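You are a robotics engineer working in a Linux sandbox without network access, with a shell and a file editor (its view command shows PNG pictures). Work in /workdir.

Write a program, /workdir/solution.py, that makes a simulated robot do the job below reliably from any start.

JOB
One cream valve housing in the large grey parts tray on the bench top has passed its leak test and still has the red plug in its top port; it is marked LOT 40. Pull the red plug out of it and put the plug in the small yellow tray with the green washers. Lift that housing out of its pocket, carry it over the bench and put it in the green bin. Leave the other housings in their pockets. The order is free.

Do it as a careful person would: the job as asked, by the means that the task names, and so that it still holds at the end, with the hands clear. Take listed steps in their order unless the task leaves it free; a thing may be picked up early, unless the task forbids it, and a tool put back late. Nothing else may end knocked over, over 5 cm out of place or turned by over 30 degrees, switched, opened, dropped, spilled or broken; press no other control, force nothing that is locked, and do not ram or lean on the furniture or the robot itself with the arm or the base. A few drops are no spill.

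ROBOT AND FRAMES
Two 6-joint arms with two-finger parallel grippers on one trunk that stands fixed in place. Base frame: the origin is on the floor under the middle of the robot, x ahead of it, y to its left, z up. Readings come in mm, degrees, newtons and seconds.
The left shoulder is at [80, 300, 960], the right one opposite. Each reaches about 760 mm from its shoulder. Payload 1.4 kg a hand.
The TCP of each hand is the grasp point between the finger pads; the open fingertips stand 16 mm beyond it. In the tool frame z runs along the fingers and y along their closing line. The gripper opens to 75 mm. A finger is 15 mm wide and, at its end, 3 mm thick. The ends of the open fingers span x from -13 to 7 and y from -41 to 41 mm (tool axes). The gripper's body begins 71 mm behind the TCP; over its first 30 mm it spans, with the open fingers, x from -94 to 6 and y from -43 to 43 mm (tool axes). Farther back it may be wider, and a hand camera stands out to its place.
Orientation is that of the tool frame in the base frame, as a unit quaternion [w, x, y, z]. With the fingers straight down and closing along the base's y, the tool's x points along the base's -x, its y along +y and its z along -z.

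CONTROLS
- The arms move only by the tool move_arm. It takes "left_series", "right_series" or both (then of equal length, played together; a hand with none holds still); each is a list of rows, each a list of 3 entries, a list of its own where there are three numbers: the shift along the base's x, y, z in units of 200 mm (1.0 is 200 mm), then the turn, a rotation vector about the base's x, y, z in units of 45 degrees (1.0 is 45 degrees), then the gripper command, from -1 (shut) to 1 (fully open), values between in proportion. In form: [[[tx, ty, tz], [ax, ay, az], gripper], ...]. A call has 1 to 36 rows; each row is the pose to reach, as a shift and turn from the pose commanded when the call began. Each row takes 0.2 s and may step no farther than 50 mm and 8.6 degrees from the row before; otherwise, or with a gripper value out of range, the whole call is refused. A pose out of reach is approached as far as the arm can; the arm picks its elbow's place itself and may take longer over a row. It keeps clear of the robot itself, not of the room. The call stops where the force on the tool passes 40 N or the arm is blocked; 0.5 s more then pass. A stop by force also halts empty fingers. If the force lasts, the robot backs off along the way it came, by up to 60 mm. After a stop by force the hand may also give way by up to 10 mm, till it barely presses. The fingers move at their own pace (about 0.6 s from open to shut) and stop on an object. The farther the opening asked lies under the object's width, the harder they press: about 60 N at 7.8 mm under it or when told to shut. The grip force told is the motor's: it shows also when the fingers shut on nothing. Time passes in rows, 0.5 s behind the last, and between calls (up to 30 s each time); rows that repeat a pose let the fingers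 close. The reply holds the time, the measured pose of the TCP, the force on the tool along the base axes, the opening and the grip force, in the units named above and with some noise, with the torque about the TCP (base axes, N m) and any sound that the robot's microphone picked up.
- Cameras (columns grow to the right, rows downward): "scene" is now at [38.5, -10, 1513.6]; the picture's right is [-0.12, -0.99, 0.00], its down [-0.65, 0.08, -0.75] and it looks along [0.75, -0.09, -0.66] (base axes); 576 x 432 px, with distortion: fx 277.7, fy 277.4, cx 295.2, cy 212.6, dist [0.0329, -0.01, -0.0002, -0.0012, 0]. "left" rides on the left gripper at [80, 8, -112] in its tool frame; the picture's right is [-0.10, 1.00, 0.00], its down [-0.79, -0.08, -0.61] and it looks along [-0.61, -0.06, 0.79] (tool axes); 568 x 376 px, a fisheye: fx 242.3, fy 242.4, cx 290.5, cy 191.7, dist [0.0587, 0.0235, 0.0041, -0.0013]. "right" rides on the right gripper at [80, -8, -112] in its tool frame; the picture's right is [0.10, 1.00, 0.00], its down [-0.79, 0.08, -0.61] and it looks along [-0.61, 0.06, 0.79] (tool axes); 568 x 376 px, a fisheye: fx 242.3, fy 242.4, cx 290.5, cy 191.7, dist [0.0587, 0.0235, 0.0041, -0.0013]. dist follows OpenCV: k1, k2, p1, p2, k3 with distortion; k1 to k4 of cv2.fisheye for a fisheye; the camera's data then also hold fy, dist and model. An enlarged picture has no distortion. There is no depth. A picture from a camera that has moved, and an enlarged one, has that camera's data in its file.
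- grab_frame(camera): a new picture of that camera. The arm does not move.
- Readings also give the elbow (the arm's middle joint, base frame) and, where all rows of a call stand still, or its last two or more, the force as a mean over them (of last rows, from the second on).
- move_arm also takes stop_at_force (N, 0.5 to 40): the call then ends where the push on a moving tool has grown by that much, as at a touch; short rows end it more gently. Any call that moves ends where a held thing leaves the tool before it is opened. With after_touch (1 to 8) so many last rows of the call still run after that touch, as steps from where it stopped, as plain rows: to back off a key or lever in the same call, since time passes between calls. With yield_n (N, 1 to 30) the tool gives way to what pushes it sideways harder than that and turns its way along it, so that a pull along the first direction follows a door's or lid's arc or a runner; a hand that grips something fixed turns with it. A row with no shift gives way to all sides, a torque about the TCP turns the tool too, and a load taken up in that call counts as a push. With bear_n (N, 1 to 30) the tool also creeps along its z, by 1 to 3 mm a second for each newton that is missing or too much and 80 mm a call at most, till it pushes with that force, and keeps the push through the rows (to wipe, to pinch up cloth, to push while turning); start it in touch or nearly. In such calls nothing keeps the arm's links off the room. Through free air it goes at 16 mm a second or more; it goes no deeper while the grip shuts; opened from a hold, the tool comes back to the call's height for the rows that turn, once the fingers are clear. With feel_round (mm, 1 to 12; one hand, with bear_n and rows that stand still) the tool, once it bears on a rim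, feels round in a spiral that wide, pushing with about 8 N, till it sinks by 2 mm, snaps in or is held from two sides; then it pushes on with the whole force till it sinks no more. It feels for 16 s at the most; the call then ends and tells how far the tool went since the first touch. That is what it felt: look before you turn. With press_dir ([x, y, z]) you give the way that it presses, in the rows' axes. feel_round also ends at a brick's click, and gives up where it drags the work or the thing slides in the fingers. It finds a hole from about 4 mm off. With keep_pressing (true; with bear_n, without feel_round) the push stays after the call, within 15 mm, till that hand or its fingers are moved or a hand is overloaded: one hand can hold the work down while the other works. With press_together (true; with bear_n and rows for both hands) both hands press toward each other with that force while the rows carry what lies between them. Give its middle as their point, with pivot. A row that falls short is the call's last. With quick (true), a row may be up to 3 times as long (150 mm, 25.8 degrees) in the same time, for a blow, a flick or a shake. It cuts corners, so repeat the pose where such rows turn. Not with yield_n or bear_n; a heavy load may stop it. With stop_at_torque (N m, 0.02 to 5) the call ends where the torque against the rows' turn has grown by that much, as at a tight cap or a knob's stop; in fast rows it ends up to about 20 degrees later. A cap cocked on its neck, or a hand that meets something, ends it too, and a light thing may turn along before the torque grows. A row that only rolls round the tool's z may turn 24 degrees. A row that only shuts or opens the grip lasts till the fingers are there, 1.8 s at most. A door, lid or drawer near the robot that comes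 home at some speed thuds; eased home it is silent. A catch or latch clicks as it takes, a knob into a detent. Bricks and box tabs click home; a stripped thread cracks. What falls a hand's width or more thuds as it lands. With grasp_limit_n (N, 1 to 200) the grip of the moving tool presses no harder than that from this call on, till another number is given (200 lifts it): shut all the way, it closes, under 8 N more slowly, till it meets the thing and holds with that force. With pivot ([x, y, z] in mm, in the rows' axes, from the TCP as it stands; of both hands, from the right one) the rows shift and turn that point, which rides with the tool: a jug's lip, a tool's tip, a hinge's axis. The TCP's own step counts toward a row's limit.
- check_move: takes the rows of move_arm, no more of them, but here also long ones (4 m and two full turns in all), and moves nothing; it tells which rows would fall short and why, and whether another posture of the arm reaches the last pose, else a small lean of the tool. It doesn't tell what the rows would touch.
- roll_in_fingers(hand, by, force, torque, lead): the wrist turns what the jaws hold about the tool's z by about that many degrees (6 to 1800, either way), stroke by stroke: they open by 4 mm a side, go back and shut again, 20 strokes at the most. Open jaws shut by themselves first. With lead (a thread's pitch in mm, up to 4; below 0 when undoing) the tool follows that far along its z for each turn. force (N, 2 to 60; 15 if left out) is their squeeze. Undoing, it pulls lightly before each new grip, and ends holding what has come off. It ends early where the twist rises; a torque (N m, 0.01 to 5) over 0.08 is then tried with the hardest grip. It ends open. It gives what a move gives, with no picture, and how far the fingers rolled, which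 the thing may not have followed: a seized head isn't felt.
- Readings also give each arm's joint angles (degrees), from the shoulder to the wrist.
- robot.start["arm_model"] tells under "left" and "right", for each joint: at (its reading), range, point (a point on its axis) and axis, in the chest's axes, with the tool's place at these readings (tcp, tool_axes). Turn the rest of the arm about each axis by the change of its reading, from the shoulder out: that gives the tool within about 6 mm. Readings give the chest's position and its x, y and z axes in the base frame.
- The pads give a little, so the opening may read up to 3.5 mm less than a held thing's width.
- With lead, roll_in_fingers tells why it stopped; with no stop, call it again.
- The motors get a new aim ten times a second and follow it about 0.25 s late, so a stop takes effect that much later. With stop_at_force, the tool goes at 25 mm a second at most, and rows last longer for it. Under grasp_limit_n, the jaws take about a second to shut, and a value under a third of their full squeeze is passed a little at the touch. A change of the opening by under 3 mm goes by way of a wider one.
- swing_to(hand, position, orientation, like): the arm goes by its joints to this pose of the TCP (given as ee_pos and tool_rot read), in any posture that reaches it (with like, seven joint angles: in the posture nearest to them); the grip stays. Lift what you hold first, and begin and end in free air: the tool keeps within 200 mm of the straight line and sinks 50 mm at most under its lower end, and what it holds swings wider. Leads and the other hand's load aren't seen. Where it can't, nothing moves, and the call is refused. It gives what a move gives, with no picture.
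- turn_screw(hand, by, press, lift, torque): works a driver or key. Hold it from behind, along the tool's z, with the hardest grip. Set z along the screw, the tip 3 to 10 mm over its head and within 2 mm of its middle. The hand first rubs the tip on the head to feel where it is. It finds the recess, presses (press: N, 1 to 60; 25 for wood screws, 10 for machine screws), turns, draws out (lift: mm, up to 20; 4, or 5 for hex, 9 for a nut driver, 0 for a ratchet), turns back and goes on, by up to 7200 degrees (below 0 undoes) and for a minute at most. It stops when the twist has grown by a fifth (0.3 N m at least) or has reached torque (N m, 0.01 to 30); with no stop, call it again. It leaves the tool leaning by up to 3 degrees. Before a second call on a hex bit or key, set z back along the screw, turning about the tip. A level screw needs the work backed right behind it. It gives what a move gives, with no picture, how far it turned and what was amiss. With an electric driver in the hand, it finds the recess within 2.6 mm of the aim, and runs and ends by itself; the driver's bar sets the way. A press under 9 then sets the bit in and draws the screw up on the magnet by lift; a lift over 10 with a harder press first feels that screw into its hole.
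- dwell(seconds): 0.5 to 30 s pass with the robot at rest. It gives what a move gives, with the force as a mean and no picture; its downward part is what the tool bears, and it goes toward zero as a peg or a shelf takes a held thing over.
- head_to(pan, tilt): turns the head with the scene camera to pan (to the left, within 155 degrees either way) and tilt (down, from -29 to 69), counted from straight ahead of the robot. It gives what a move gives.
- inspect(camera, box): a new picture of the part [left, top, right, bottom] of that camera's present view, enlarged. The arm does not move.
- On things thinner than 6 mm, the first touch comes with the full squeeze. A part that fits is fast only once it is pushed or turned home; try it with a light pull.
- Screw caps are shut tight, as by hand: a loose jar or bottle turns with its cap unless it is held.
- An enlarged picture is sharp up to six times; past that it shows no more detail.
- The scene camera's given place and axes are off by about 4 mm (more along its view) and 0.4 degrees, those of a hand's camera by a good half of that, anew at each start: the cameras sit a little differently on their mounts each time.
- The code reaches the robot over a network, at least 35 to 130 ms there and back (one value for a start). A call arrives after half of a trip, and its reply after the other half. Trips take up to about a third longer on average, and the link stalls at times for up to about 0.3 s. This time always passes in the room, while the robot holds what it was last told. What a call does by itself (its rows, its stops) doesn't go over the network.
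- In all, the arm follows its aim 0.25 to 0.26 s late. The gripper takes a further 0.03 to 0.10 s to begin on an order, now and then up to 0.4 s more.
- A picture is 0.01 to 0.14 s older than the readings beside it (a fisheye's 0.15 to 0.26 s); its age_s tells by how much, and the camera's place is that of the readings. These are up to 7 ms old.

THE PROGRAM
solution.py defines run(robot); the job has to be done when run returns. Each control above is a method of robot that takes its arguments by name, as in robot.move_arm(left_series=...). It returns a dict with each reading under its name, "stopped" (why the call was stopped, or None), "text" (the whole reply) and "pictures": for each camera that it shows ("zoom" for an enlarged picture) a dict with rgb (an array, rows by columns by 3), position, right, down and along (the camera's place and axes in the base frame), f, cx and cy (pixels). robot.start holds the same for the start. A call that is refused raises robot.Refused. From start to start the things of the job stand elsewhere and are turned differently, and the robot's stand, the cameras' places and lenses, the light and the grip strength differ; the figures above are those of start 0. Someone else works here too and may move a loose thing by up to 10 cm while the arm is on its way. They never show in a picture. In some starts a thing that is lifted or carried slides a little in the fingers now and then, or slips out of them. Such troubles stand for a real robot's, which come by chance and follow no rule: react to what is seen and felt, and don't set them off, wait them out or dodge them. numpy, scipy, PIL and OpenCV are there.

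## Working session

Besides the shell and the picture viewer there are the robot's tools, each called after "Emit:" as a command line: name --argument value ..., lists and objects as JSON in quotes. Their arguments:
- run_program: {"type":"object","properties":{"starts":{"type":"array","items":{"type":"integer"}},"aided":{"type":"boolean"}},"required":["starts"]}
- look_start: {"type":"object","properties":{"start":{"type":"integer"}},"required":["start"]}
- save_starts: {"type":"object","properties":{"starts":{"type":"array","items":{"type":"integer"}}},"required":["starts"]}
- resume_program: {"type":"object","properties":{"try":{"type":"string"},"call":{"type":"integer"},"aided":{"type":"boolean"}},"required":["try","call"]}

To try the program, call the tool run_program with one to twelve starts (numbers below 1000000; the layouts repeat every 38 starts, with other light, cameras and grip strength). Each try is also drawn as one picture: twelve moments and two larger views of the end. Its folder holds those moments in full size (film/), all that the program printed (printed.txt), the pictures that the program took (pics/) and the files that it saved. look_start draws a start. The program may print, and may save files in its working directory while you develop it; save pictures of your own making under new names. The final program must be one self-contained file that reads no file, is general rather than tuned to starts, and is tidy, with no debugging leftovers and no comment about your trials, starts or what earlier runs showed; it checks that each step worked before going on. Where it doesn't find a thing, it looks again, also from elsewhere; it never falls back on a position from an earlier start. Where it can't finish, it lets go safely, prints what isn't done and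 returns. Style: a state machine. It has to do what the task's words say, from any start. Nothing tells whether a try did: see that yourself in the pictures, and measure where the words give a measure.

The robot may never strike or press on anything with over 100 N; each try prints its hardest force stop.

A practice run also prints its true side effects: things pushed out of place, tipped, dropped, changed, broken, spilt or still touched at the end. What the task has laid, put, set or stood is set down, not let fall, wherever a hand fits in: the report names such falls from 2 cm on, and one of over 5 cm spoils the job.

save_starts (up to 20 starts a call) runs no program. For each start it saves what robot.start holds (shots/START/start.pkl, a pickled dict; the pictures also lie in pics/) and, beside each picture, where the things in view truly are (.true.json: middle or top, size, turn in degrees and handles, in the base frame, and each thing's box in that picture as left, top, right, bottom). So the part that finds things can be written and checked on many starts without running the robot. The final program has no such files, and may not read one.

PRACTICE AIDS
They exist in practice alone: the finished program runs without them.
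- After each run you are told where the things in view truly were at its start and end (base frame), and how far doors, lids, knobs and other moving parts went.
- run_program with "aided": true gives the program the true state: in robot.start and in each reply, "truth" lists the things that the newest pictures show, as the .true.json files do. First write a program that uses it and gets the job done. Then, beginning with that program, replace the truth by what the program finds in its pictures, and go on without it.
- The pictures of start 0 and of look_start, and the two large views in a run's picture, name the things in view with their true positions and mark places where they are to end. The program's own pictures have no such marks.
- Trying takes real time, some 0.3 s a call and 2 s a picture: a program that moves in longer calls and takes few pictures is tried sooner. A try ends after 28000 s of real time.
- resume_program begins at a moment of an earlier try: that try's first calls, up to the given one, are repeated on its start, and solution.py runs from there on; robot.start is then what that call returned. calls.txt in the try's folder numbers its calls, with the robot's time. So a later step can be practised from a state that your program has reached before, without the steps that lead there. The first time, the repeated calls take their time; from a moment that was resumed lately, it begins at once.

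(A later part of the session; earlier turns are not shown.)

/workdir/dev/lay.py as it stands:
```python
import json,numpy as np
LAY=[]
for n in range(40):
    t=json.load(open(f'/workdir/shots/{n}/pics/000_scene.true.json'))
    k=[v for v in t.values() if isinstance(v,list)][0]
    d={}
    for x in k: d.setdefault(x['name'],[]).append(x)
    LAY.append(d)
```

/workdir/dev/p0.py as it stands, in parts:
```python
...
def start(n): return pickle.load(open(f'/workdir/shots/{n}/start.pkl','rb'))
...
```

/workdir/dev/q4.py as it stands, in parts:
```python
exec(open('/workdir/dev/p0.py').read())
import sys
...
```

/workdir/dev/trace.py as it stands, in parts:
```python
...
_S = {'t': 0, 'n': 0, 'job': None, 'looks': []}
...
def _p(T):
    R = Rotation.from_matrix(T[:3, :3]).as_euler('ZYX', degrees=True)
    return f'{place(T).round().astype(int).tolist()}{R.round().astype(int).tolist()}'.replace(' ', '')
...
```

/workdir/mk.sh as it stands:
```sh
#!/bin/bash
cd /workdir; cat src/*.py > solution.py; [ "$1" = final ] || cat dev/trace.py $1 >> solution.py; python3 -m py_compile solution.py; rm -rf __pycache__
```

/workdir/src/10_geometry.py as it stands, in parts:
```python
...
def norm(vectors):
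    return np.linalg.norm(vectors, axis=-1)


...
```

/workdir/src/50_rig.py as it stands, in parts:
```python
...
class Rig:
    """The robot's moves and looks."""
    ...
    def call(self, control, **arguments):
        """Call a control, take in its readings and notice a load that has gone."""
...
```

Emit:
run_program --starts '[26,27,28,29,30,31,32,33]' --aided true

```text
start 26: the program ran to its end; ended at 163 s after 169 calls; force stops 0; side effects: none; picture: runs/023_start26/film.png
truly, at the start (base frame, mm): valve housing middle [476.0, 213.0, 960.0], turned 0.0 degrees; red port plug middle [471.0, 213.0, 993.0], turned 0.0 degrees; yellow small parts tray middle [575.0, 13.0, 912.0], turned 86.0 degrees; green parts bin middle [455.0, -243.0, 962.0], turned -164.0 degrees; valve housing middle [476.0, 423.0, 960.0], turned 0.0 degrees; parts tray middle [525.0, 370.0, 911.0], turned 90.0 degrees; valve housing middle [476.0, 528.0, 960.0], turned 0.0 degrees; fibre sealing washer middle [560.0, 44.0, 908.0], turned 86.0 degrees; top tool drawer middle [517.0, 132.0, 762.0], slid to 0.0 (shut 0.0, open 400.0); fibre sealing washer middle [600.0, 40.0, 905.0], turned 86.0 degrees; top spares drawer middle [517.0, -313.0, 762.0], slid to 0.0 (shut 0.0, open 400.0); fibre sealing washer middle [583.0, 8.0, 905.0], turned 86.0 degrees; rubber stamp middle [650.0, -335.0, 939.0], turned -90.0 degrees; fibre sealing washer middle [591.0, -19.0, 908.0], turned 86.0 degrees
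truly, at the end (base frame, mm): valve housing middle [478.0, -220.0, 955.0], turned -85.0 degrees; red port plug middle [573.0, 23.0, 919.0], turned -94.0 degrees; yellow small parts tray middle [575.0, 13.0, 912.0], turned 86.0 degrees; green parts bin middle [455.0, -243.0, 962.0], turned -164.0 degrees; valve housing middle [476.0, 528.0, 960.0], turned 0.0 degrees; valve housing middle [475.0, 423.0, 960.0], turned 0.0 degrees; parts tray middle [524.0, 370.0, 911.0], turned 90.0 degrees; rubber stamp middle [650.0, -335.0, 939.0], turned -90.0 degrees; ink pad middle [695.0, -470.0, 908.0], turned -90.0 degrees
truly, parts that move: top tool drawer slides from 0 (shut) to 400 (open) mm: 0 at the start, 0 to 0 on the way, 0 at the end; top spares drawer slides from 0 (shut) to 400 (open) mm: 0 at the start, 0 to 0 on the way, 0 at the end; second tool drawer slides from 0 (shut) to 400 (open) mm: 0 at the start, 0 to 0 on the way, 0 at the end; parts scale tare button slides from 0 (shut) to 2 (open) mm: -0 at the start, -0 to -0 on the way, -0 at the end
Done: plug in the tray, housing in the bin

start 27: the program ran to its end; ended at 161 s after 160 calls; force stops 0; side effects: none; picture: runs/023_start27/film.png
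truly, at the start (base frame, mm): valve housing middle [526.0, 213.0, 960.0], turned 0.0 degrees; red port plug middle [521.0, 213.0, 993.0], turned 0.0 degrees; yellow small parts tray middle [602.0, -15.0, 912.0], turned -161.0 degrees; green parts bin middle [496.0, -252.0, 962.0], turned 69.0 degrees; valve housing middle [526.0, 423.0, 960.0], turned 0.0 degrees; parts tray middle [575.0, 370.0, 911.0], turned 90.0 degrees; top spares drawer middle [567.0, -313.0, 762.0], slid to 0.0 (shut 0.0, open 400.0); valve housing middle [526.0, 528.0, 960.0], turned 0.0 degrees; top tool drawer middle [567.0, 132.0, 762.0], slid to 0.0 (shut 0.0, open 400.0); fibre sealing washer middle [567.0, -3.0, 905.0], turned -161.0 degrees; second spares drawer middle [561.0, -313.0, 589.0], slid to 0.0 (shut 0.0, open 400.0); rubber stamp middle [700.0, -335.0, 939.0], turned -90.0 degrees; second tool drawer middle [561.0, 132.0, 589.0], slid to 0.0 (shut 0.0, open 400.0); fibre sealing washer middle [603.0, -6.0, 905.0], turned -161.0 degrees; fibre sealing washer middle [625.0, 12.0, 908.0], turned -161.0 degrees; fibre sealing washer middle [579.0, -41.0, 908.0], turned -161.0 degrees
truly, at the end (base frame, mm): valve housing middle [510.0, -252.0, 955.0], turned 162.0 degrees; red port plug middle [599.0, -18.0, 920.0], turned -81.0 degrees; yellow small parts tray middle [602.0, -15.0, 912.0], turned -161.0 degrees; green parts bin middle [496.0, -252.0, 962.0], turned 69.0 degrees; valve housing middle [526.0, 528.0, 960.0], turned 0.0 degrees; valve housing middle [525.0, 423.0, 960.0], turned 0.0 degrees; parts tray middle [575.0, 370.0, 911.0], turned 90.0 degrees
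truly, parts that move: top spares drawer slides from 0 (shut) to 400 (open) mm: 0 at the start, 0 to 0 on the way, 0 at the end; top tool drawer slides from 0 (shut) to 400 (open) mm: 0 at the start, 0 to 0 on the way, 0 at the end; second spares drawer slides from 0 (shut) to 400 (open) mm: 0 at the start, 0 to 0 on the way, 0 at the end; second tool drawer slides from 0 (shut) to 400 (open) mm: 0 at the start, 0 to 0 on the way, 0 at the end; parts scale tare button slides from 0 (shut) to 2 (open) mm: -0 at the start, -0 to -0 on the way, -0 at the end
Done: plug in the tray, housing in the bin

start 28: the program ran to its end; ended at 151 s after 156 calls; force stops 0; side effects: none; picture: runs/023_start28/film.png
truly, at the start (base frame, mm): valve housing middle [526.0, 163.0, 960.0], turned 0.0 degrees; red port plug middle [521.0, 163.0, 993.0], turned 0.0 degrees; yellow small parts tray middle [555.0, 11.0, 912.0], turned 175.0 degrees; green parts bin middle [479.0, -206.0, 962.0], turned 175.0 degrees; valve housing middle [526.0, 373.0, 960.0], turned 0.0 degrees; parts tray middle [575.0, 320.0, 911.0], turned 90.0 degrees; valve housing middle [526.0, 478.0, 960.0], turned 0.0 degrees; top spares drawer middle [567.0, -363.0, 762.0], slid to 0.0 (shut 0.0, open 400.0); fibre sealing washer middle [528.0, 36.0, 905.0], turned 175.0 degrees; top tool drawer middle [567.0, 82.0, 762.0], slid to 0.0 (shut 0.0, open 400.0); fibre sealing washer middle [524.0, -4.0, 908.0], turned 175.0 degrees; fibre sealing washer middle [560.0, 19.0, 905.0], turned 175.0 degrees; fibre sealing washer middle [587.0, 26.0, 908.0], turned 175.0 degrees; second spares drawer middle [561.0, -363.0, 589.0], slid to 0.0 (shut 0.0, open 400.0); rubber stamp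 middle [700.0, -385.0, 939.0], turned -90.0 degrees; fibre sealing washer middle [583.0, -12.0, 905.0], turned 175.0 degrees
truly, at the end (base frame, mm): valve housing middle [497.0, -198.0, 955.0], turned -109.0 degrees; red port plug middle [562.0, 12.0, 920.0], turned -90.0 degrees; yellow small parts tray middle [555.0, 11.0, 912.0], turned 175.0 degrees; green parts bin middle [479.0, -206.0, 962.0], turned 175.0 degrees; valve housing middle [526.0, 477.0, 960.0], turned 0.0 degrees; valve housing middle [525.0, 373.0, 960.0], turned 0.0 degrees; parts tray middle [575.0, 320.0, 911.0], turned 90.0 degrees
truly, parts that move: top spares drawer slides from 0 (shut) to 400 (open) mm: 0 at the start, 0 to 0 on the way, 0 at the end; top tool drawer slides from 0 (shut) to 400 (open) mm: 0 at the start, 0 to 0 on the way, 0 at the end; second spares drawer slides from 0 (shut) to 400 (open) mm: 0 at the start, 0 to 0 on the way, 0 at the end; second tool drawer slides from 0 (shut) to 400 (open) mm: 0 at the start, 0 to 0 on the way, 0 at the end; parts scale tare button slides from 0 (shut) to 2 (open) mm: -0 at the start, -0 to -0 on the way, -0 at the end
Done: plug in the tray, housing in the bin

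start 29: the program ran to its end; ended at 170 s after 173 calls; force stops 0; side effects: none; picture: runs/023_start29/film.png
truly, at the start (base frame, mm): valve housing middle [526.0, 213.0, 960.0], turned 0.0 degrees; red port plug middle [521.0, 213.0, 993.0], turned 0.0 degrees; yellow small parts tray middle [537.0, 48.0, 912.0], turned 129.0 degrees; green parts bin middle [506.0, -238.0, 962.0], turned -83.0 degrees; valve housing middle [526.0, 423.0, 960.0], turned 0.0 degrees; parts tray middle [575.0, 370.0, 911.0], turned 90.0 degrees; top spares drawer middle [567.0, -313.0, 762.0], slid to 0.0 (shut 0.0, open 400.0); fibre sealing washer middle [502.0, 62.0, 905.0], turned 129.0 degrees; fibre sealing washer middle [505.0, 61.0, 908.0], turned 129.0 degrees; fibre sealing washer middle [537.0, 85.0, 905.0], turned 129.0 degrees; valve housing middle [526.0, 528.0, 960.0], turned 0.0 degrees; top tool drawer middle [567.0, 132.0, 762.0], slid to 0.0 (shut 0.0, open 400.0); fibre sealing washer middle [546.0, 50.0, 905.0], turned 129.0 degrees; fibre sealing washer middle [539.0, 11.0, 905.0], turned 129.0 degrees; fibre sealing washer middle [570.0, 35.0, 908.0], turned 129.0 degrees; second spares drawer middle [561.0, -313.0, 589.0], slid to 0.0 (shut 0.0, open 400.0)
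truly, at the end (base frame, mm): valve housing middle [524.0, -233.0, 956.0], turned -172.0 degrees; red port plug middle [528.0, 54.0, 919.0], turned -71.0 degrees; yellow small parts tray middle [537.0, 48.0, 912.0], turned 129.0 degrees; green parts bin middle [506.0, -238.0, 962.0], turned -83.0 degrees; valve housing middle [526.0, 528.0, 960.0], turned 0.0 degrees; valve housing middle [525.0, 423.0, 960.0], turned 0.0 degrees; parts tray middle [574.0, 370.0, 911.0], turned 90.0 degrees
truly, parts that move: top spares drawer slides from 0 (shut) to 400 (open) mm: 0 at the start, 0 to 0 on the way, 0 at the end; top tool drawer slides from 0 (shut) to 400 (open) mm: 0 at the start, 0 to 0 on the way, 0 at the end; second spares drawer slides from 0 (shut) to 400 (open) mm: 0 at the start, 0 to 0 on the way, 0 at the end; second tool drawer slides from 0 (shut) to 400 (open) mm: 0 at the start, 0 to 0 on the way, 0 at the end; parts scale tare button slides from 0 (shut) to 2 (open) mm: -0 at the start, -0 to -0 on the way, -0 at the end
Done: plug in the tray, housing in the bin

start 30: the program ran to its end; ended at 174 s after 159 calls; force stops 0; side effects: none; picture: runs/023_start30/film.png
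truly, at the start (base frame, mm): valve housing middle [576.0, 163.0, 960.0], turned 0.0 degrees; red port plug middle [571.0, 163.0, 993.0], turned 0.0 degrees; yellow small parts tray middle [658.0, -18.0, 912.0], turned 146.0 degrees; green parts bin middle [605.0, -254.0, 962.0], turned -87.0 degrees; valve housing middle [576.0, 373.0, 960.0], turned 0.0 degrees; parts tray middle [625.0, 320.0, 911.0], turned 90.0 degrees; valve housing middle [576.0, 478.0, 960.0], turned 0.0 degrees; top tool drawer middle [617.0, 82.0, 762.0], slid to 0.0 (shut 0.0, open 400.0); top spares drawer middle [617.0, -363.0, 762.0], slid to 0.0 (shut 0.0, open 400.0); fibre sealing washer middle [647.0, 17.0, 905.0], turned 146.0 degrees; fibre sealing washer middle [624.0, -15.0, 908.0], turned 146.0 degrees; fibre sealing washer middle [666.0, -14.0, 905.0], turned 146.0 degrees; second tool drawer middle [611.0, 82.0, 589.0], slid to 0.0 (shut 0.0, open 400.0); second spares drawer middle [611.0, -363.0, 589.0], slid to 0.0 (shut 0.0, open 400.0); fibre sealing washer middle [694.0, -21.0, 908.0], turned 146.0 degrees; fibre sealing washer middle [671.0, -52.0, 905.0], turned 146.0 degrees
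truly, at the end (base frame, mm): valve housing middle [625.0, -253.0, 956.0], turned -178.0 degrees; red port plug middle [668.0, -13.0, 920.0], turned 87.0 degrees; yellow small parts tray middle [658.0, -18.0, 912.0], turned 146.0 degrees; green parts bin middle [605.0, -254.0, 962.0], turned -87.0 degrees; valve housing middle [576.0, 478.0, 960.0], turned 0.0 degrees; valve housing middle [575.0, 373.0, 960.0], turned 0.0 degrees; parts tray middle [624.0, 320.0, 911.0], turned 90.0 degrees
truly, parts that move: top tool drawer slides from 0 (shut) to 400 (open) mm: 0 at the start, 0 to 0 on the way, 0 at the end; top spares drawer slides from 0 (shut) to 400 (open) mm: 0 at the start, 0 to 0 on the way, 0 at the end; second tool drawer slides from 0 (shut) to 400 (open) mm: 0 at the start, 0 to 0 on the way, 0 at the end; second spares drawer slides from 0 (shut) to 400 (open) mm: 0 at the start, 0 to 0 on the way, 0 at the end; parts scale tare button slides from 0 (shut) to 2 (open) mm: -0 at the start, -0 to -0 on the way, -0 at the end
Done: plug in the tray, housing in the bin

start 31: the program ran to its end; ended at 154 s after 156 calls; force stops 0; side effects: none; picture: runs/023_start31/film.png
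truly, at the start (base frame, mm): valve housing middle [526.0, 163.0, 960.0], turned 0.0 degrees; red port plug middle [521.0, 163.0, 993.0], turned 0.0 degrees; yellow small parts tray middle [561.0, 2.0, 912.0], turned -21.0 degrees; green parts bin middle [544.0, -269.0, 962.0], turned 84.0 degrees; valve housing middle [526.0, 373.0, 960.0], turned 0.0 degrees; parts tray middle [575.0, 320.0, 911.0], turned 90.0 degrees; valve housing middle [526.0, 478.0, 960.0], turned 0.0 degrees; top spares drawer middle [567.0, -363.0, 762.0], slid to 0.0 (shut 0.0, open 400.0); fibre sealing washer middle [541.0, 33.0, 905.0], turned -21.0 degrees; top tool drawer middle [567.0, 82.0, 762.0], slid to 0.0 (shut 0.0, open 400.0); fibre sealing washer middle [526.0, -3.0, 908.0], turned -21.0 degrees; fibre sealing washer middle [554.0, -4.0, 905.0], turned -21.0 degrees; second spares drawer middle [561.0, -363.0, 589.0], slid to 0.0 (shut 0.0, open 400.0); fibre sealing washer middle [595.0, 7.0, 908.0], turned -21.0 degrees; fibre sealing washer middle [580.0, -30.0, 905.0], turned -21.0 degrees; second tool drawer middle [561.0, 82.0, 589.0], slid to 0.0 (shut 0.0, open 400.0)
truly, at the end (base frame, mm): valve housing middle [562.0, -268.0, 955.0], turned 172.0 degrees; red port plug middle [556.0, 3.0, 920.0], turned -80.0 degrees; yellow small parts tray middle [561.0, 2.0, 912.0], turned -21.0 degrees; green parts bin middle [544.0, -269.0, 962.0], turned 84.0 degrees; valve housing middle [526.0, 478.0, 960.0], turned 0.0 degrees; valve housing middle [526.0, 373.0, 960.0], turned 0.0 degrees; parts tray middle [575.0, 320.0, 911.0], turned 90.0 degrees
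truly, parts that move: top spares drawer slides from 0 (shut) to 400 (open) mm: 0 at the start, 0 to 0 on the way, 0 at the end; top tool drawer slides from 0 (shut) to 400 (open) mm: 0 at the start, 0 to 0 on the way, 0 at the end; second spares drawer slides from 0 (shut) to 400 (open) mm: 0 at the start, 0 to 0 on the way, 0 at the end; second tool drawer slides from 0 (shut) to 400 (open) mm: 0 at the start, 0 to 0 on the way, 0 at the end; parts scale tare button slides from 0 (shut) to 2 (open) mm: -0 at the start, -0 to -0 on the way, -0 at the end
Done: plug in the tray, housing in the bin

start 32: the program ran to its end; ended at 159 s after 154 calls; force stops 0; side effects: none; picture: runs/023_start32/film.png
truly, at the start (base frame, mm): valve housing middle [476.0, 113.0, 960.0], turned 0.0 degrees; red port plug middle [471.0, 113.0, 993.0], turned 0.0 degrees; yellow small parts tray middle [492.0, -81.0, 912.0], turned -70.0 degrees; green parts bin middle [482.0, -268.0, 962.0], turned 80.0 degrees; valve housing middle [476.0, 323.0, 960.0], turned 0.0 degrees; valve housing middle [476.0, 428.0, 960.0], turned 0.0 degrees; parts tray middle [525.0, 270.0, 911.0], turned 90.0 degrees; top spares drawer middle [517.0, -413.0, 762.0], slid to 0.0 (shut 0.0, open 400.0); fibre sealing washer middle [462.0, -56.0, 905.0], turned -70.0 degrees; fibre sealing washer middle [464.0, -58.0, 908.0], turned -70.0 degrees; fibre sealing washer middle [501.0, -46.0, 905.0], turned -70.0 degrees; rubber stamp middle [650.0, -435.0, 939.0], turned -90.0 degrees; top tool drawer middle [517.0, 32.0, 762.0], slid to 0.0 (shut 0.0, open 400.0); fibre sealing washer middle [483.0, -80.0, 905.0], turned -70.0 degrees; fibre sealing washer middle [480.0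, -116.0, 905.0], turned -70.0 degrees
truly, at the end (base frame, mm): valve housing middle [504.0, -273.0, 955.0], turned 170.0 degrees; red port plug middle [501.0, -79.0, 919.0], turned -135.0 degrees; yellow small parts tray middle [492.0, -81.0, 912.0], turned -70.0 degrees; green parts bin middle [482.0, -268.0, 962.0], turned 80.0 degrees; valve housing middle [476.0, 428.0, 960.0], turned 0.0 degrees; valve housing middle [476.0, 323.0, 960.0], turned 0.0 degrees; parts tray middle [525.0, 270.0, 911.0], turned 90.0 degrees; rubber stamp middle [650.0, -435.0, 939.0], turned -90.0 degrees; top spares drawer middle [517.0, -413.0, 762.0], slid to 0.0 (shut 0.0, open 400.0)
truly, parts that move: top spares drawer slides from 0 (shut) to 400 (open) mm: 0 at the start, 0 to 0 on the way, 0 at the end; top tool drawer slides from 0 (shut) to 400 (open) mm: 0 at the start, 0 to 0 on the way, 0 at the end; second tool drawer slides from 0 (shut) to 400 (open) mm: 0 at the start, 0 to 0 on the way, 0 at the end; parts scale tare button slides from 0 (shut) to 2 (open) mm: -0 at the start, -0 to -0 on the way, -0 at the end
Done: plug in the tray, housing in the bin

start 33: the program ran to its end; ended at 147 s after 154 calls; force stops 0; side effects: none; picture: runs/023_start33/film.png
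truly, at the start (base frame, mm): valve housing middle [526.0, 163.0, 960.0], turned 0.0 degrees; red port plug middle [521.0, 163.0, 993.0], turned 0.0 degrees; yellow small parts tray middle [609.0, -108.0, 912.0], turned -46.0 degrees; green parts bin middle [501.0, -292.0, 962.0], turned -101.0 degrees; valve housing middle [526.0, 373.0, 960.0], turned 0.0 degrees; valve housing middle [526.0, 478.0, 960.0], turned 0.0 degrees; parts tray middle [575.0, 320.0, 911.0], turned 90.0 degrees; top tool drawer middle [567.0, 82.0, 762.0], slid to 0.0 (shut 0.0, open 400.0); top spares drawer middle [567.0, -363.0, 762.0], slid to 0.0 (shut 0.0, open 400.0)
truly, at the end (base frame, mm): valve housing middle [525.0, -297.0, 955.0], turned 170.0 degrees; red port plug middle [602.0, -99.0, 920.0], turned -87.0 degrees; yellow small parts tray middle [609.0, -108.0, 912.0], turned -46.0 degrees; green parts bin middle [501.0, -292.0, 962.0], turned -101.0 degrees; valve housing middle [526.0, 478.0, 960.0], turned 0.0 degrees; valve housing middle [526.0, 373.0, 960.0], turned 0.0 degrees; parts tray middle [575.0, 320.0, 911.0], turned 90.0 degrees
truly, parts that move: top tool drawer slides from 0 (shut) to 400 (open) mm: 0 at the start, 0 to 0 on the way, 0 at the end; top spares drawer slides from 0 (shut) to 400 (open) mm: 0 at the start, 0 to 0 on the way, 0 at the end; second tool drawer slides from 0 (shut) to 400 (open) mm: 0 at the start, 0 to 0 on the way, 0 at the end; parts scale tare button slides from 0 (shut) to 2 (open) mm: -0 at the start, -0 to -0 on the way, -0 at the end
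Done: plug in the tray, housing in the bin
```

```bash
cd /workdir; grep -c FAIL runs/023*/trace.txt | tr '\n' ' '; grep -h MOVED runs/023*/trace.txt; cat > dev/mkdrop.py <<'E'
# usage: mkdrop.py layout:state:hand:event:nth ...   -> dev/drop.py
import sys
exec(open('/workdir/dev/p0.py').read())
plan={}
for a in sys.argv[1:]:
    n,state,hand,event,nth=a.split(':'); plan.setdefault(tuple(LAY[int(n)%38]['green parts bin'][0]['centre'][:2]),[]).append([state,hand,event,int(nth)])
open('/workdir/dev/drop.py','w').write(f'''

# ---- DEV: deliberate drops, to practise the recovery
_PLAN = {plan!r}
_say0 = _say
def _say(*a):
    if a[0] == 'STATE': _S['state'], _S['count'] = a[1], Counter()
    _say0(*a)
_init = Rig.__init__
def _init2(self, robot):
    _init(self, robot)
    b = [x for x in robot.start['truth'] if x['name'] == 'green parts bin'][0]['centre'][:2]
    _S['drops'] = min(_PLAN.items(), key=lambda kv: norm(np.subtract(kv[0], b)))[1]
Rig.__init__ = _init2
def _drop(rig, event):
    _S['count'][event] += 1
    for d in _S['drops']:
        if d[0] == _S['state'] and d[2] == event and d[3] == _S['count'][event]:
            _S['drops'].remove(d); hand = getattr(rig, d[1]); _say('   DROP', d, _p(hand.pose @ hand.held))
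            row = lambda g: [[0, 0, 0], [0, 0, 0], g]
            _S['n'] += 1
            rig.robot.move_arm(**{{d[1] + '_series': [row(min(1, 2 * (hand.width + 20) / 75 - 1))] * 6 + [row(-1)] * 4}})
            return rig.call('dwell', seconds=.5)
_travel = Rig.travel
def _travel2(self, hand, goal, *a):
    _drop(self, 'before'); _S['intravel'] = True
    _travel(self, hand, goal, *a); _S['intravel'] = False
    _drop(self, 'after')
Rig.travel = _travel2
_follow = Rig.follow
def _follow2(self, hand, path, pace):
    if len(path) > 50 and hand.load and any(d[0] == _S['state'] and d[2] == 'mid' and d[1] == hand.side for d in _S['drops']):
        _follow(self, hand, path[:30], pace); _drop(self, 'mid'); path = path[29:]
    _follow(self, hand, path, pace)
Rig.follow = _follow2
''')
E
python3 dev/mkdrop.py 0:pull_plug:left:after:1 1:stow_plug:right:mid:1 7:hand_over:left:after:1 8:stow_housing:right:mid:1 35:stow_plug:left:after:1 34:stow_plug:right:before:1; ./mk.sh dev/drop.py
```

```text
runs/023_start26/trace.txt:0 runs/023_start27/trace.txt:0 runs/023_start28/trace.txt:0 runs/023_start29/trace.txt:0 runs/023_start30/trace.txt:0 runs/023_start31/trace.txt:0 runs/023_start32/trace.txt:0 runs/023_start33/trace.txt:0 
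```

Emit:
run_program --starts '[0,1,7,8,35,34]' --aided true

```text
start 0: the program ran to its end; ended at 201 s after 207 calls; force stops 0; side effects: none; picture: runs/024_start0/film.png
truly, at the start (base frame, mm): valve housing middle [526.0, 163.0, 960.0], turned 0.0 degrees; red port plug middle [521.0, 163.0, 993.0], turned 0.0 degrees; yellow small parts tray middle [555.0, -14.0, 912.0], turned -42.0 degrees; green parts bin middle [535.0, -275.0, 962.0], turned 8.0 degrees; valve housing middle [526.0, 373.0, 960.0], turned 0.0 degrees; parts tray middle [575.0, 320.0, 911.0], turned 90.0 degrees; valve housing middle [526.0, 478.0, 960.0], turned 0.0 degrees; top spares drawer middle [567.0, -363.0, 762.0], slid to 0.0 (shut 0.0, open 400.0); fibre sealing washer middle [561.0, -51.0, 905.0], turned -42.0 degrees; top tool drawer middle [567.0, 82.0, 762.0], slid to 0.0 (shut 0.0, open 400.0); fibre sealing washer middle [516.0, -6.0, 905.0], turned -42.0 degrees; fibre sealing washer middle [520.0, -7.0, 908.0], turned -42.0 degrees; fibre sealing washer middle [547.0, 22.0, 905.0], turned -42.0 degrees; fibre sealing washer middle [547.0, -17.0, 905.0], turned -42.0 degrees; second spares drawer middle [561.0, -363.0, 589.0], slid to 0.0 (shut 0.0, open 400.0); fibre sealing washer middle [589.0, -22.0, 908.0], turned -42.0 degrees
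truly, at the end (base frame, mm): valve housing middle [546.0, -258.0, 955.0], turned -98.0 degrees; red port plug middle [556.0, -12.0, 920.0], turned -103.0 degrees; yellow small parts tray middle [555.0, -14.0, 912.0], turned -42.0 degrees; green parts bin middle [535.0, -275.0, 962.0], turned 8.0 degrees; valve housing middle [526.0, 477.0, 960.0], turned 0.0 degrees; valve housing middle [526.0, 372.0, 960.0], turned 0.0 degrees; parts tray middle [575.0, 320.0, 911.0], turned 90.0 degrees
truly, parts that move: top spares drawer slides from 0 (shut) to 400 (open) mm: 0 at the start, 0 to 0 on the way, 0 at the end; top tool drawer slides from 0 (shut) to 400 (open) mm: 0 at the start, 0 to 0 on the way, 0 at the end; second spares drawer slides from 0 (shut) to 400 (open) mm: 0 at the start, 0 to 0 on the way, 0 at the end; second tool drawer slides from 0 (shut) to 400 (open) mm: 0 at the start, 0 to 0 on the way, 0 at the end; parts scale tare button slides from 0 (shut) to 2 (open) mm: -0 at the start, -0 to -0 on the way, -0 at the end
pull_plug: the housing slipped out of the left hand
Done: plug in the tray, housing in the bin

start 1: the program ran to its end; ended at 197 s after 188 calls; force stops 0; side effects: none; picture: runs/024_start1/film.png
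truly, at the start (base frame, mm): valve housing middle [526.0, 263.0, 960.0], turned 0.0 degrees; red port plug middle [521.0, 263.0, 993.0], turned 0.0 degrees; yellow small parts tray middle [527.0, 40.0, 912.0], turned 2.0 degrees; green parts bin middle [524.0, -227.0, 962.0], turned -91.0 degrees; valve housing middle [526.0, 473.0, 960.0], turned 0.0 degrees; top spares drawer middle [567.0, -263.0, 762.0], slid to 0.0 (shut 0.0, open 400.0); parts tray middle [575.0, 420.0, 911.0], turned 90.0 degrees; fibre sealing washer middle [496.0, 60.0, 905.0], turned 2.0 degrees; top tool drawer middle [567.0, 182.0, 762.0], slid to 0.0 (shut 0.0, open 400.0); fibre sealing washer middle [497.0, 21.0, 908.0], turned 2.0 degrees; fibre sealing washer middle [523.0, 32.0, 905.0], turned 2.0 degrees; fibre sealing washer middle [556.0, 58.0, 908.0], turned 2.0 degrees; valve housing middle [526.0, 578.0, 960.0], turned 0.0 degrees; fibre sealing washer middle [557.0, 18.0, 905.0], turned 2.0 degrees; second spares drawer middle [561.0, -263.0, 589.0], slid to 0.0 (shut 0.0, open 400.0); second tool drawer middle [561.0, 182.0, 589.0], slid to 0.0 (shut 0.0, open 400.0)
truly, at the end (base frame, mm): valve housing middle [552.0, -228.0, 955.0], turned 180.0 degrees; red port plug middle [520.0, 53.0, 918.0], turned 49.0 degrees; yellow small parts tray middle [527.0, 40.0, 912.0], turned 2.0 degrees; green parts bin middle [524.0, -227.0, 962.0], turned -91.0 degrees; valve housing middle [525.0, 473.0, 960.0], turned 0.0 degrees; valve housing middle [526.0, 578.0, 960.0], turned 0.0 degrees; parts tray middle [574.0, 420.0, 911.0], turned 90.0 degrees
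truly, parts that move: top spares drawer slides from 0 (shut) to 400 (open) mm: 0 at the start, 0 to 0 on the way, 0 at the end; top tool drawer slides from 0 (shut) to 400 (open) mm: 0 at the start, 0 to 0 on the way, 0 at the end; second spares drawer slides from 0 (shut) to 400 (open) mm: 0 at the start, 0 to 0 on the way, 0 at the end; second tool drawer slides from 0 (shut) to 400 (open) mm: 0 at the start, 0 to 0 on the way, 0 at the end; parts scale tare button slides from 0 (shut) to 2 (open) mm: -0 at the start, -0 to -0 on the way, -0 at the end
stow_plug: the plug slipped out of the right hand
Done: plug in the tray, housing in the bin

start 7: the program ran to its end; ended at 190 s after 198 calls; force stops 0; side effects: none; picture: runs/024_start7/film.png
truly, at the start (base frame, mm): valve housing middle [526.0, 263.0, 960.0], turned 0.0 degrees; red port plug middle [521.0, 263.0, 993.0], turned 0.0 degrees; yellow small parts tray middle [481.0, 15.0, 912.0], turned 174.0 degrees; green parts bin middle [512.0, -216.0, 962.0], turned -132.0 degrees; valve housing middle [526.0, 473.0, 960.0], turned 0.0 degrees; top spares drawer middle [567.0, -263.0, 762.0], slid to 0.0 (shut 0.0, open 400.0); parts tray middle [575.0, 420.0, 911.0], turned 90.0 degrees; fibre sealing washer middle [455.0, 41.0, 905.0], turned 174.0 degrees; top tool drawer middle [567.0, 182.0, 762.0], slid to 0.0 (shut 0.0, open 400.0); fibre sealing washer middle [486.0, 23.0, 905.0], turned 174.0 degrees; fibre sealing washer middle [446.0, 0.0, 905.0], turned 174.0 degrees; fibre sealing washer middle [449.0, 1.0, 908.0], turned 174.0 degrees; fibre sealing washer middle [514.0, 29.0, 908.0], turned 174.0 degrees; fibre sealing washer middle [508.0, -9.0, 905.0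], turned 174.0 degrees; valve housing middle [526.0, 578.0, 960.0], turned 0.0 degrees; second spares drawer middle [561.0, -263.0, 589.0], slid to 0.0 (shut 0.0, open 400.0)
truly, at the end (base frame, mm): valve housing middle [515.0, -220.0, 955.0], turned 136.0 degrees; red port plug middle [478.0, 14.0, 920.0], turned -58.0 degrees; yellow small parts tray middle [481.0, 15.0, 912.0], turned 174.0 degrees; green parts bin middle [512.0, -216.0, 962.0], turned -132.0 degrees; valve housing middle [525.0, 473.0, 960.0], turned 0.0 degrees; valve housing middle [526.0, 578.0, 960.0], turned 0.0 degrees; parts tray middle [575.0, 420.0, 911.0], turned 90.0 degrees
truly, parts that move: top spares drawer slides from 0 (shut) to 400 (open) mm: 0 at the start, 0 to 0 on the way, 0 at the end; top tool drawer slides from 0 (shut) to 400 (open) mm: 0 at the start, 0 to 0 on the way, 0 at the end; second spares drawer slides from 0 (shut) to 400 (open) mm: 0 at the start, 0 to 0 on the way, 0 at the end; second tool drawer slides from 0 (shut) to 400 (open) mm: 0 at the start, 0 to 0 on the way, 0 at the end; parts scale tare button slides from 0 (shut) to 2 (open) mm: -0 at the start, -0 to -0 on the way, -0 at the end
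hand_over: the housing slipped out of the left hand
Done: plug in the tray, housing in the bin

start 8: the program ran to its end; ended at 332 s after 391 calls; force stops 0; side effects: housing plugged was dropped, not set down; valve housing was let fall 22 cm into its place; picture: runs/024_start8/film.png
truly, at the start (base frame, mm): valve housing middle [526.0, 213.0, 960.0], turned 0.0 degrees; red port plug middle [521.0, 213.0, 993.0], turned 0.0 degrees; yellow small parts tray middle [485.0, 24.0, 912.0], turned -62.0 degrees; green parts bin middle [553.0, -236.0, 962.0], turned 160.0 degrees; valve housing middle [526.0, 423.0, 960.0], turned 0.0 degrees; parts tray middle [575.0, 370.0, 911.0], turned 90.0 degrees; fibre sealing washer middle [478.0, -12.0, 905.0], turned -62.0 degrees; fibre sealing washer middle [451.0, 45.0, 905.0], turned -62.0 degrees; fibre sealing washer middle [455.0, 43.0, 908.0], turned -62.0 degrees; top spares drawer middle [567.0, -313.0, 762.0], slid to 0.0 (shut 0.0, open 400.0); fibre sealing washer middle [490.0, 60.0, 905.0], turned -62.0 degrees; fibre sealing washer middle [476.0, 24.0, 905.0], turned -62.0 degrees; valve housing middle [526.0, 528.0, 960.0], turned 0.0 degrees; fibre sealing washer middle [514.0, 5.0, 908.0], turned -62.0 degrees; top tool drawer middle [567.0, 132.0, 762.0], slid to 0.0 (shut 0.0, open 400.0); second spares drawer middle [561.0, -313.0, 589.0], slid to 0.0 (shut 0.0, open 400.0)
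truly, at the end (base frame, mm): valve housing middle [606.0, 12.0, 933.0], turned 7.0 degrees; red port plug middle [486.0, 19.0, 920.0], turned -34.0 degrees; yellow small parts tray middle [484.0, 26.0, 912.0], turned -62.0 degrees; green parts bin middle [551.0, -245.0, 962.0], turned 159.0 degrees; valve housing middle [526.0, 528.0, 960.0], turned 0.0 degrees; valve housing middle [526.0, 423.0, 960.0], turned 0.0 degrees; parts tray middle [575.0, 370.0, 911.0], turned 90.0 degrees
truly, parts that move: top spares drawer slides from 0 (shut) to 400 (open) mm: 0 at the start, 0 to 0 on the way, 0 at the end; top tool drawer slides from 0 (shut) to 400 (open) mm: 0 at the start, 0 to 0 on the way, 0 at the end; second spares drawer slides from 0 (shut) to 400 (open) mm: 0 at the start, 0 to 0 on the way, 0 at the end; second tool drawer slides from 0 (shut) to 400 (open) mm: 0 at the start, 0 to 0 on the way, 0 at the end; parts scale tare button slides from 0 (shut) to 2 (open) mm: -0 at the start, -0 to -0 on the way, -0 at the end
stow_housing: the housing slipped out of the right hand
pick_housing: the housing is nowhere to be seen
pick_housing: the housing is nowhere to be seen
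pick_housing: the housing is nowhere to be seen
pick_housing: the housing is nowhere to be seen
pick_housing: the housing is nowhere to be seen
Not done: the housing was not seen in the green bin

start 35: the program ran to its end; ended at 355 s after 318 calls; force stops 0; side effects: housing plugged was dropped, not set down; valve housing was let fall 6 cm into its place; picture: runs/024_start35/film.png
truly, at the start (base frame, mm): valve housing middle [526.0, 163.0, 960.0], turned 0.0 degrees; red port plug middle [521.0, 163.0, 993.0], turned 0.0 degrees; yellow small parts tray middle [489.0, -151.0, 912.0], turned -36.0 degrees; green parts bin middle [512.0, -323.0, 962.0], turned 86.0 degrees; valve housing middle [526.0, 373.0, 960.0], turned 0.0 degrees; valve housing middle [526.0, 478.0, 960.0], turned 0.0 degrees; parts tray middle [575.0, 320.0, 911.0], turned 90.0 degrees; fibre sealing washer middle [499.0, -187.0, 905.0], turned -36.0 degrees; fibre sealing washer middle [453.0, -147.0, 908.0], turned -36.0 degrees; fibre sealing washer middle [481.0, -155.0, 905.0], turned -36.0 degrees; top tool drawer middle [567.0, 82.0, 762.0], slid to 0.0 (shut 0.0, open 400.0); fibre sealing washer middle [523.0, -155.0, 908.0], turned -36.0 degrees; top spares drawer middle [567.0, -363.0, 762.0], slid to 0.0 (shut 0.0, open 400.0); fibre sealing washer middle [477.0, -116.0, 905.0], turned -36.0 degrees
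truly, at the end (base frame, mm): valve housing middle [688.0, -9.0, 925.0], turned 14.0 degrees; red port plug middle [485.0, -148.0, 920.0], turned -93.0 degrees; yellow small parts tray middle [489.0, -151.0, 912.0], turned -36.0 degrees; green parts bin middle [512.0, -323.0, 962.0], turned 86.0 degrees; valve housing middle [526.0, 477.0, 960.0], turned 0.0 degrees; valve housing middle [526.0, 373.0, 960.0], turned 0.0 degrees; parts tray middle [575.0, 320.0, 911.0], turned 90.0 degrees; fibre sealing washer middle [499.0, -187.0, 905.0], turned -36.0 degrees; fibre sealing washer middle [453.0, -147.0, 908.0], turned -36.0 degrees; fibre sealing washer middle [450.0, -147.0, 905.0], turned -36.0 degrees; fibre sealing washer middle [481.0, -155.0, 905.0], turned -36.0 degrees
truly, parts that move: top tool drawer slides from 0 (shut) to 400 (open) mm: 0 at the start, 0 to 0 on the way, 0 at the end; top spares drawer slides from 0 (shut) to 400 (open) mm: 0 at the start, 0 to 0 on the way, 0 at the end; second tool drawer slides from 0 (shut) to 400 (open) mm: 0 at the start, 0 to 0 on the way, 0 at the end; parts scale tare button slides from 0 (shut) to 2 (open) mm: -0 at the start, -0 to -0 on the way, -0 at the end
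stow_plug: the housing slipped out of the left hand
pick_housing: the right camera does not find the housing
hand_over: there is no place where the hands can meet
hand_over: the right hand is held back
hand_over: the right hand missed its hold on the housing
hand_over: the right hand missed its hold on the housing
hand_over: the right hand missed its hold on the housing
Not done: the housing was not seen in the green bin

start 34: the program ran to its end; ended at 284 s after 358 calls; force stops 0; side effects: housing plugged/cap was dropped, not set down; picture: runs/024_start34/film.png
truly, at the start (base frame, mm): valve housing middle [526.0, 163.0, 960.0], turned 0.0 degrees; red port plug middle [521.0, 163.0, 993.0], turned 0.0 degrees; yellow small parts tray middle [506.0, -33.0, 912.0], turned -39.0 degrees; green parts bin middle [516.0, -248.0, 962.0], turned 61.0 degrees; valve housing middle [526.0, 373.0, 960.0], turned 0.0 degrees; parts tray middle [575.0, 320.0, 911.0], turned 90.0 degrees; valve housing middle [526.0, 478.0, 960.0], turned 0.0 degrees; top spares drawer middle [567.0, -363.0, 762.0], slid to 0.0 (shut 0.0, open 400.0); fibre sealing washer middle [496.0, 2.0, 905.0], turned -39.0 degrees; top tool drawer middle [567.0, 82.0, 762.0], slid to 0.0 (shut 0.0, open 400.0); fibre sealing washer middle [471.0, -27.0, 908.0], turned -39.0 degrees; fibre sealing washer middle [514.0, -69.0, 905.0], turned -39.0 degrees; fibre sealing washer middle [498.0, -37.0, 905.0], turned -39.0 degrees; second spares drawer middle [561.0, -363.0, 589.0], slid to 0.0 (shut 0.0, open 400.0); fibre sealing washer middle [540.0, -39.0, 908.0], turned -39.0 degrees; rubber stamp middle [700.0, -385.0, 939.0], turned -90.0 degrees
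truly, at the end (base frame, mm): valve housing middle [534.0, -255.0, 955.0], turned 151.0 degrees; red port plug middle [529.0, 249.0, 922.0], turned 3.0 degrees; yellow small parts tray middle [506.0, -33.0, 912.0], turned -39.0 degrees; green parts bin middle [516.0, -248.0, 962.0], turned 61.0 degrees; valve housing middle [526.0, 478.0, 960.0], turned 0.0 degrees; valve housing middle [526.0, 373.0, 960.0], turned 0.0 degrees; parts tray middle [575.0, 320.0, 911.0], turned 90.0 degrees
truly, parts that move: top spares drawer slides from 0 (shut) to 400 (open) mm: 0 at the start, 0 to 0 on the way, 0 at the end; top tool drawer slides from 0 (shut) to 400 (open) mm: 0 at the start, 0 to 0 on the way, 0 at the end; second spares drawer slides from 0 (shut) to 400 (open) mm: 0 at the start, 0 to 0 on the way, 0 at the end; second tool drawer slides from 0 (shut) to 400 (open) mm: 0 at the start, 0 to 0 on the way, 0 at the end; parts scale tare button slides from 0 (shut) to 2 (open) mm: -0 at the start, -0 to -0 on the way, -0 at the end
stow_plug: the plug slipped out of the right hand
pick_plug: the plug is nowhere to be seen
pick_plug: the plug is nowhere to be seen
pick_plug: the plug is nowhere to be seen
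pick_plug: the plug is nowhere to be seen
pick_plug: the plug is nowhere to be seen
Not done: the plug was not seen in the yellow tray
```

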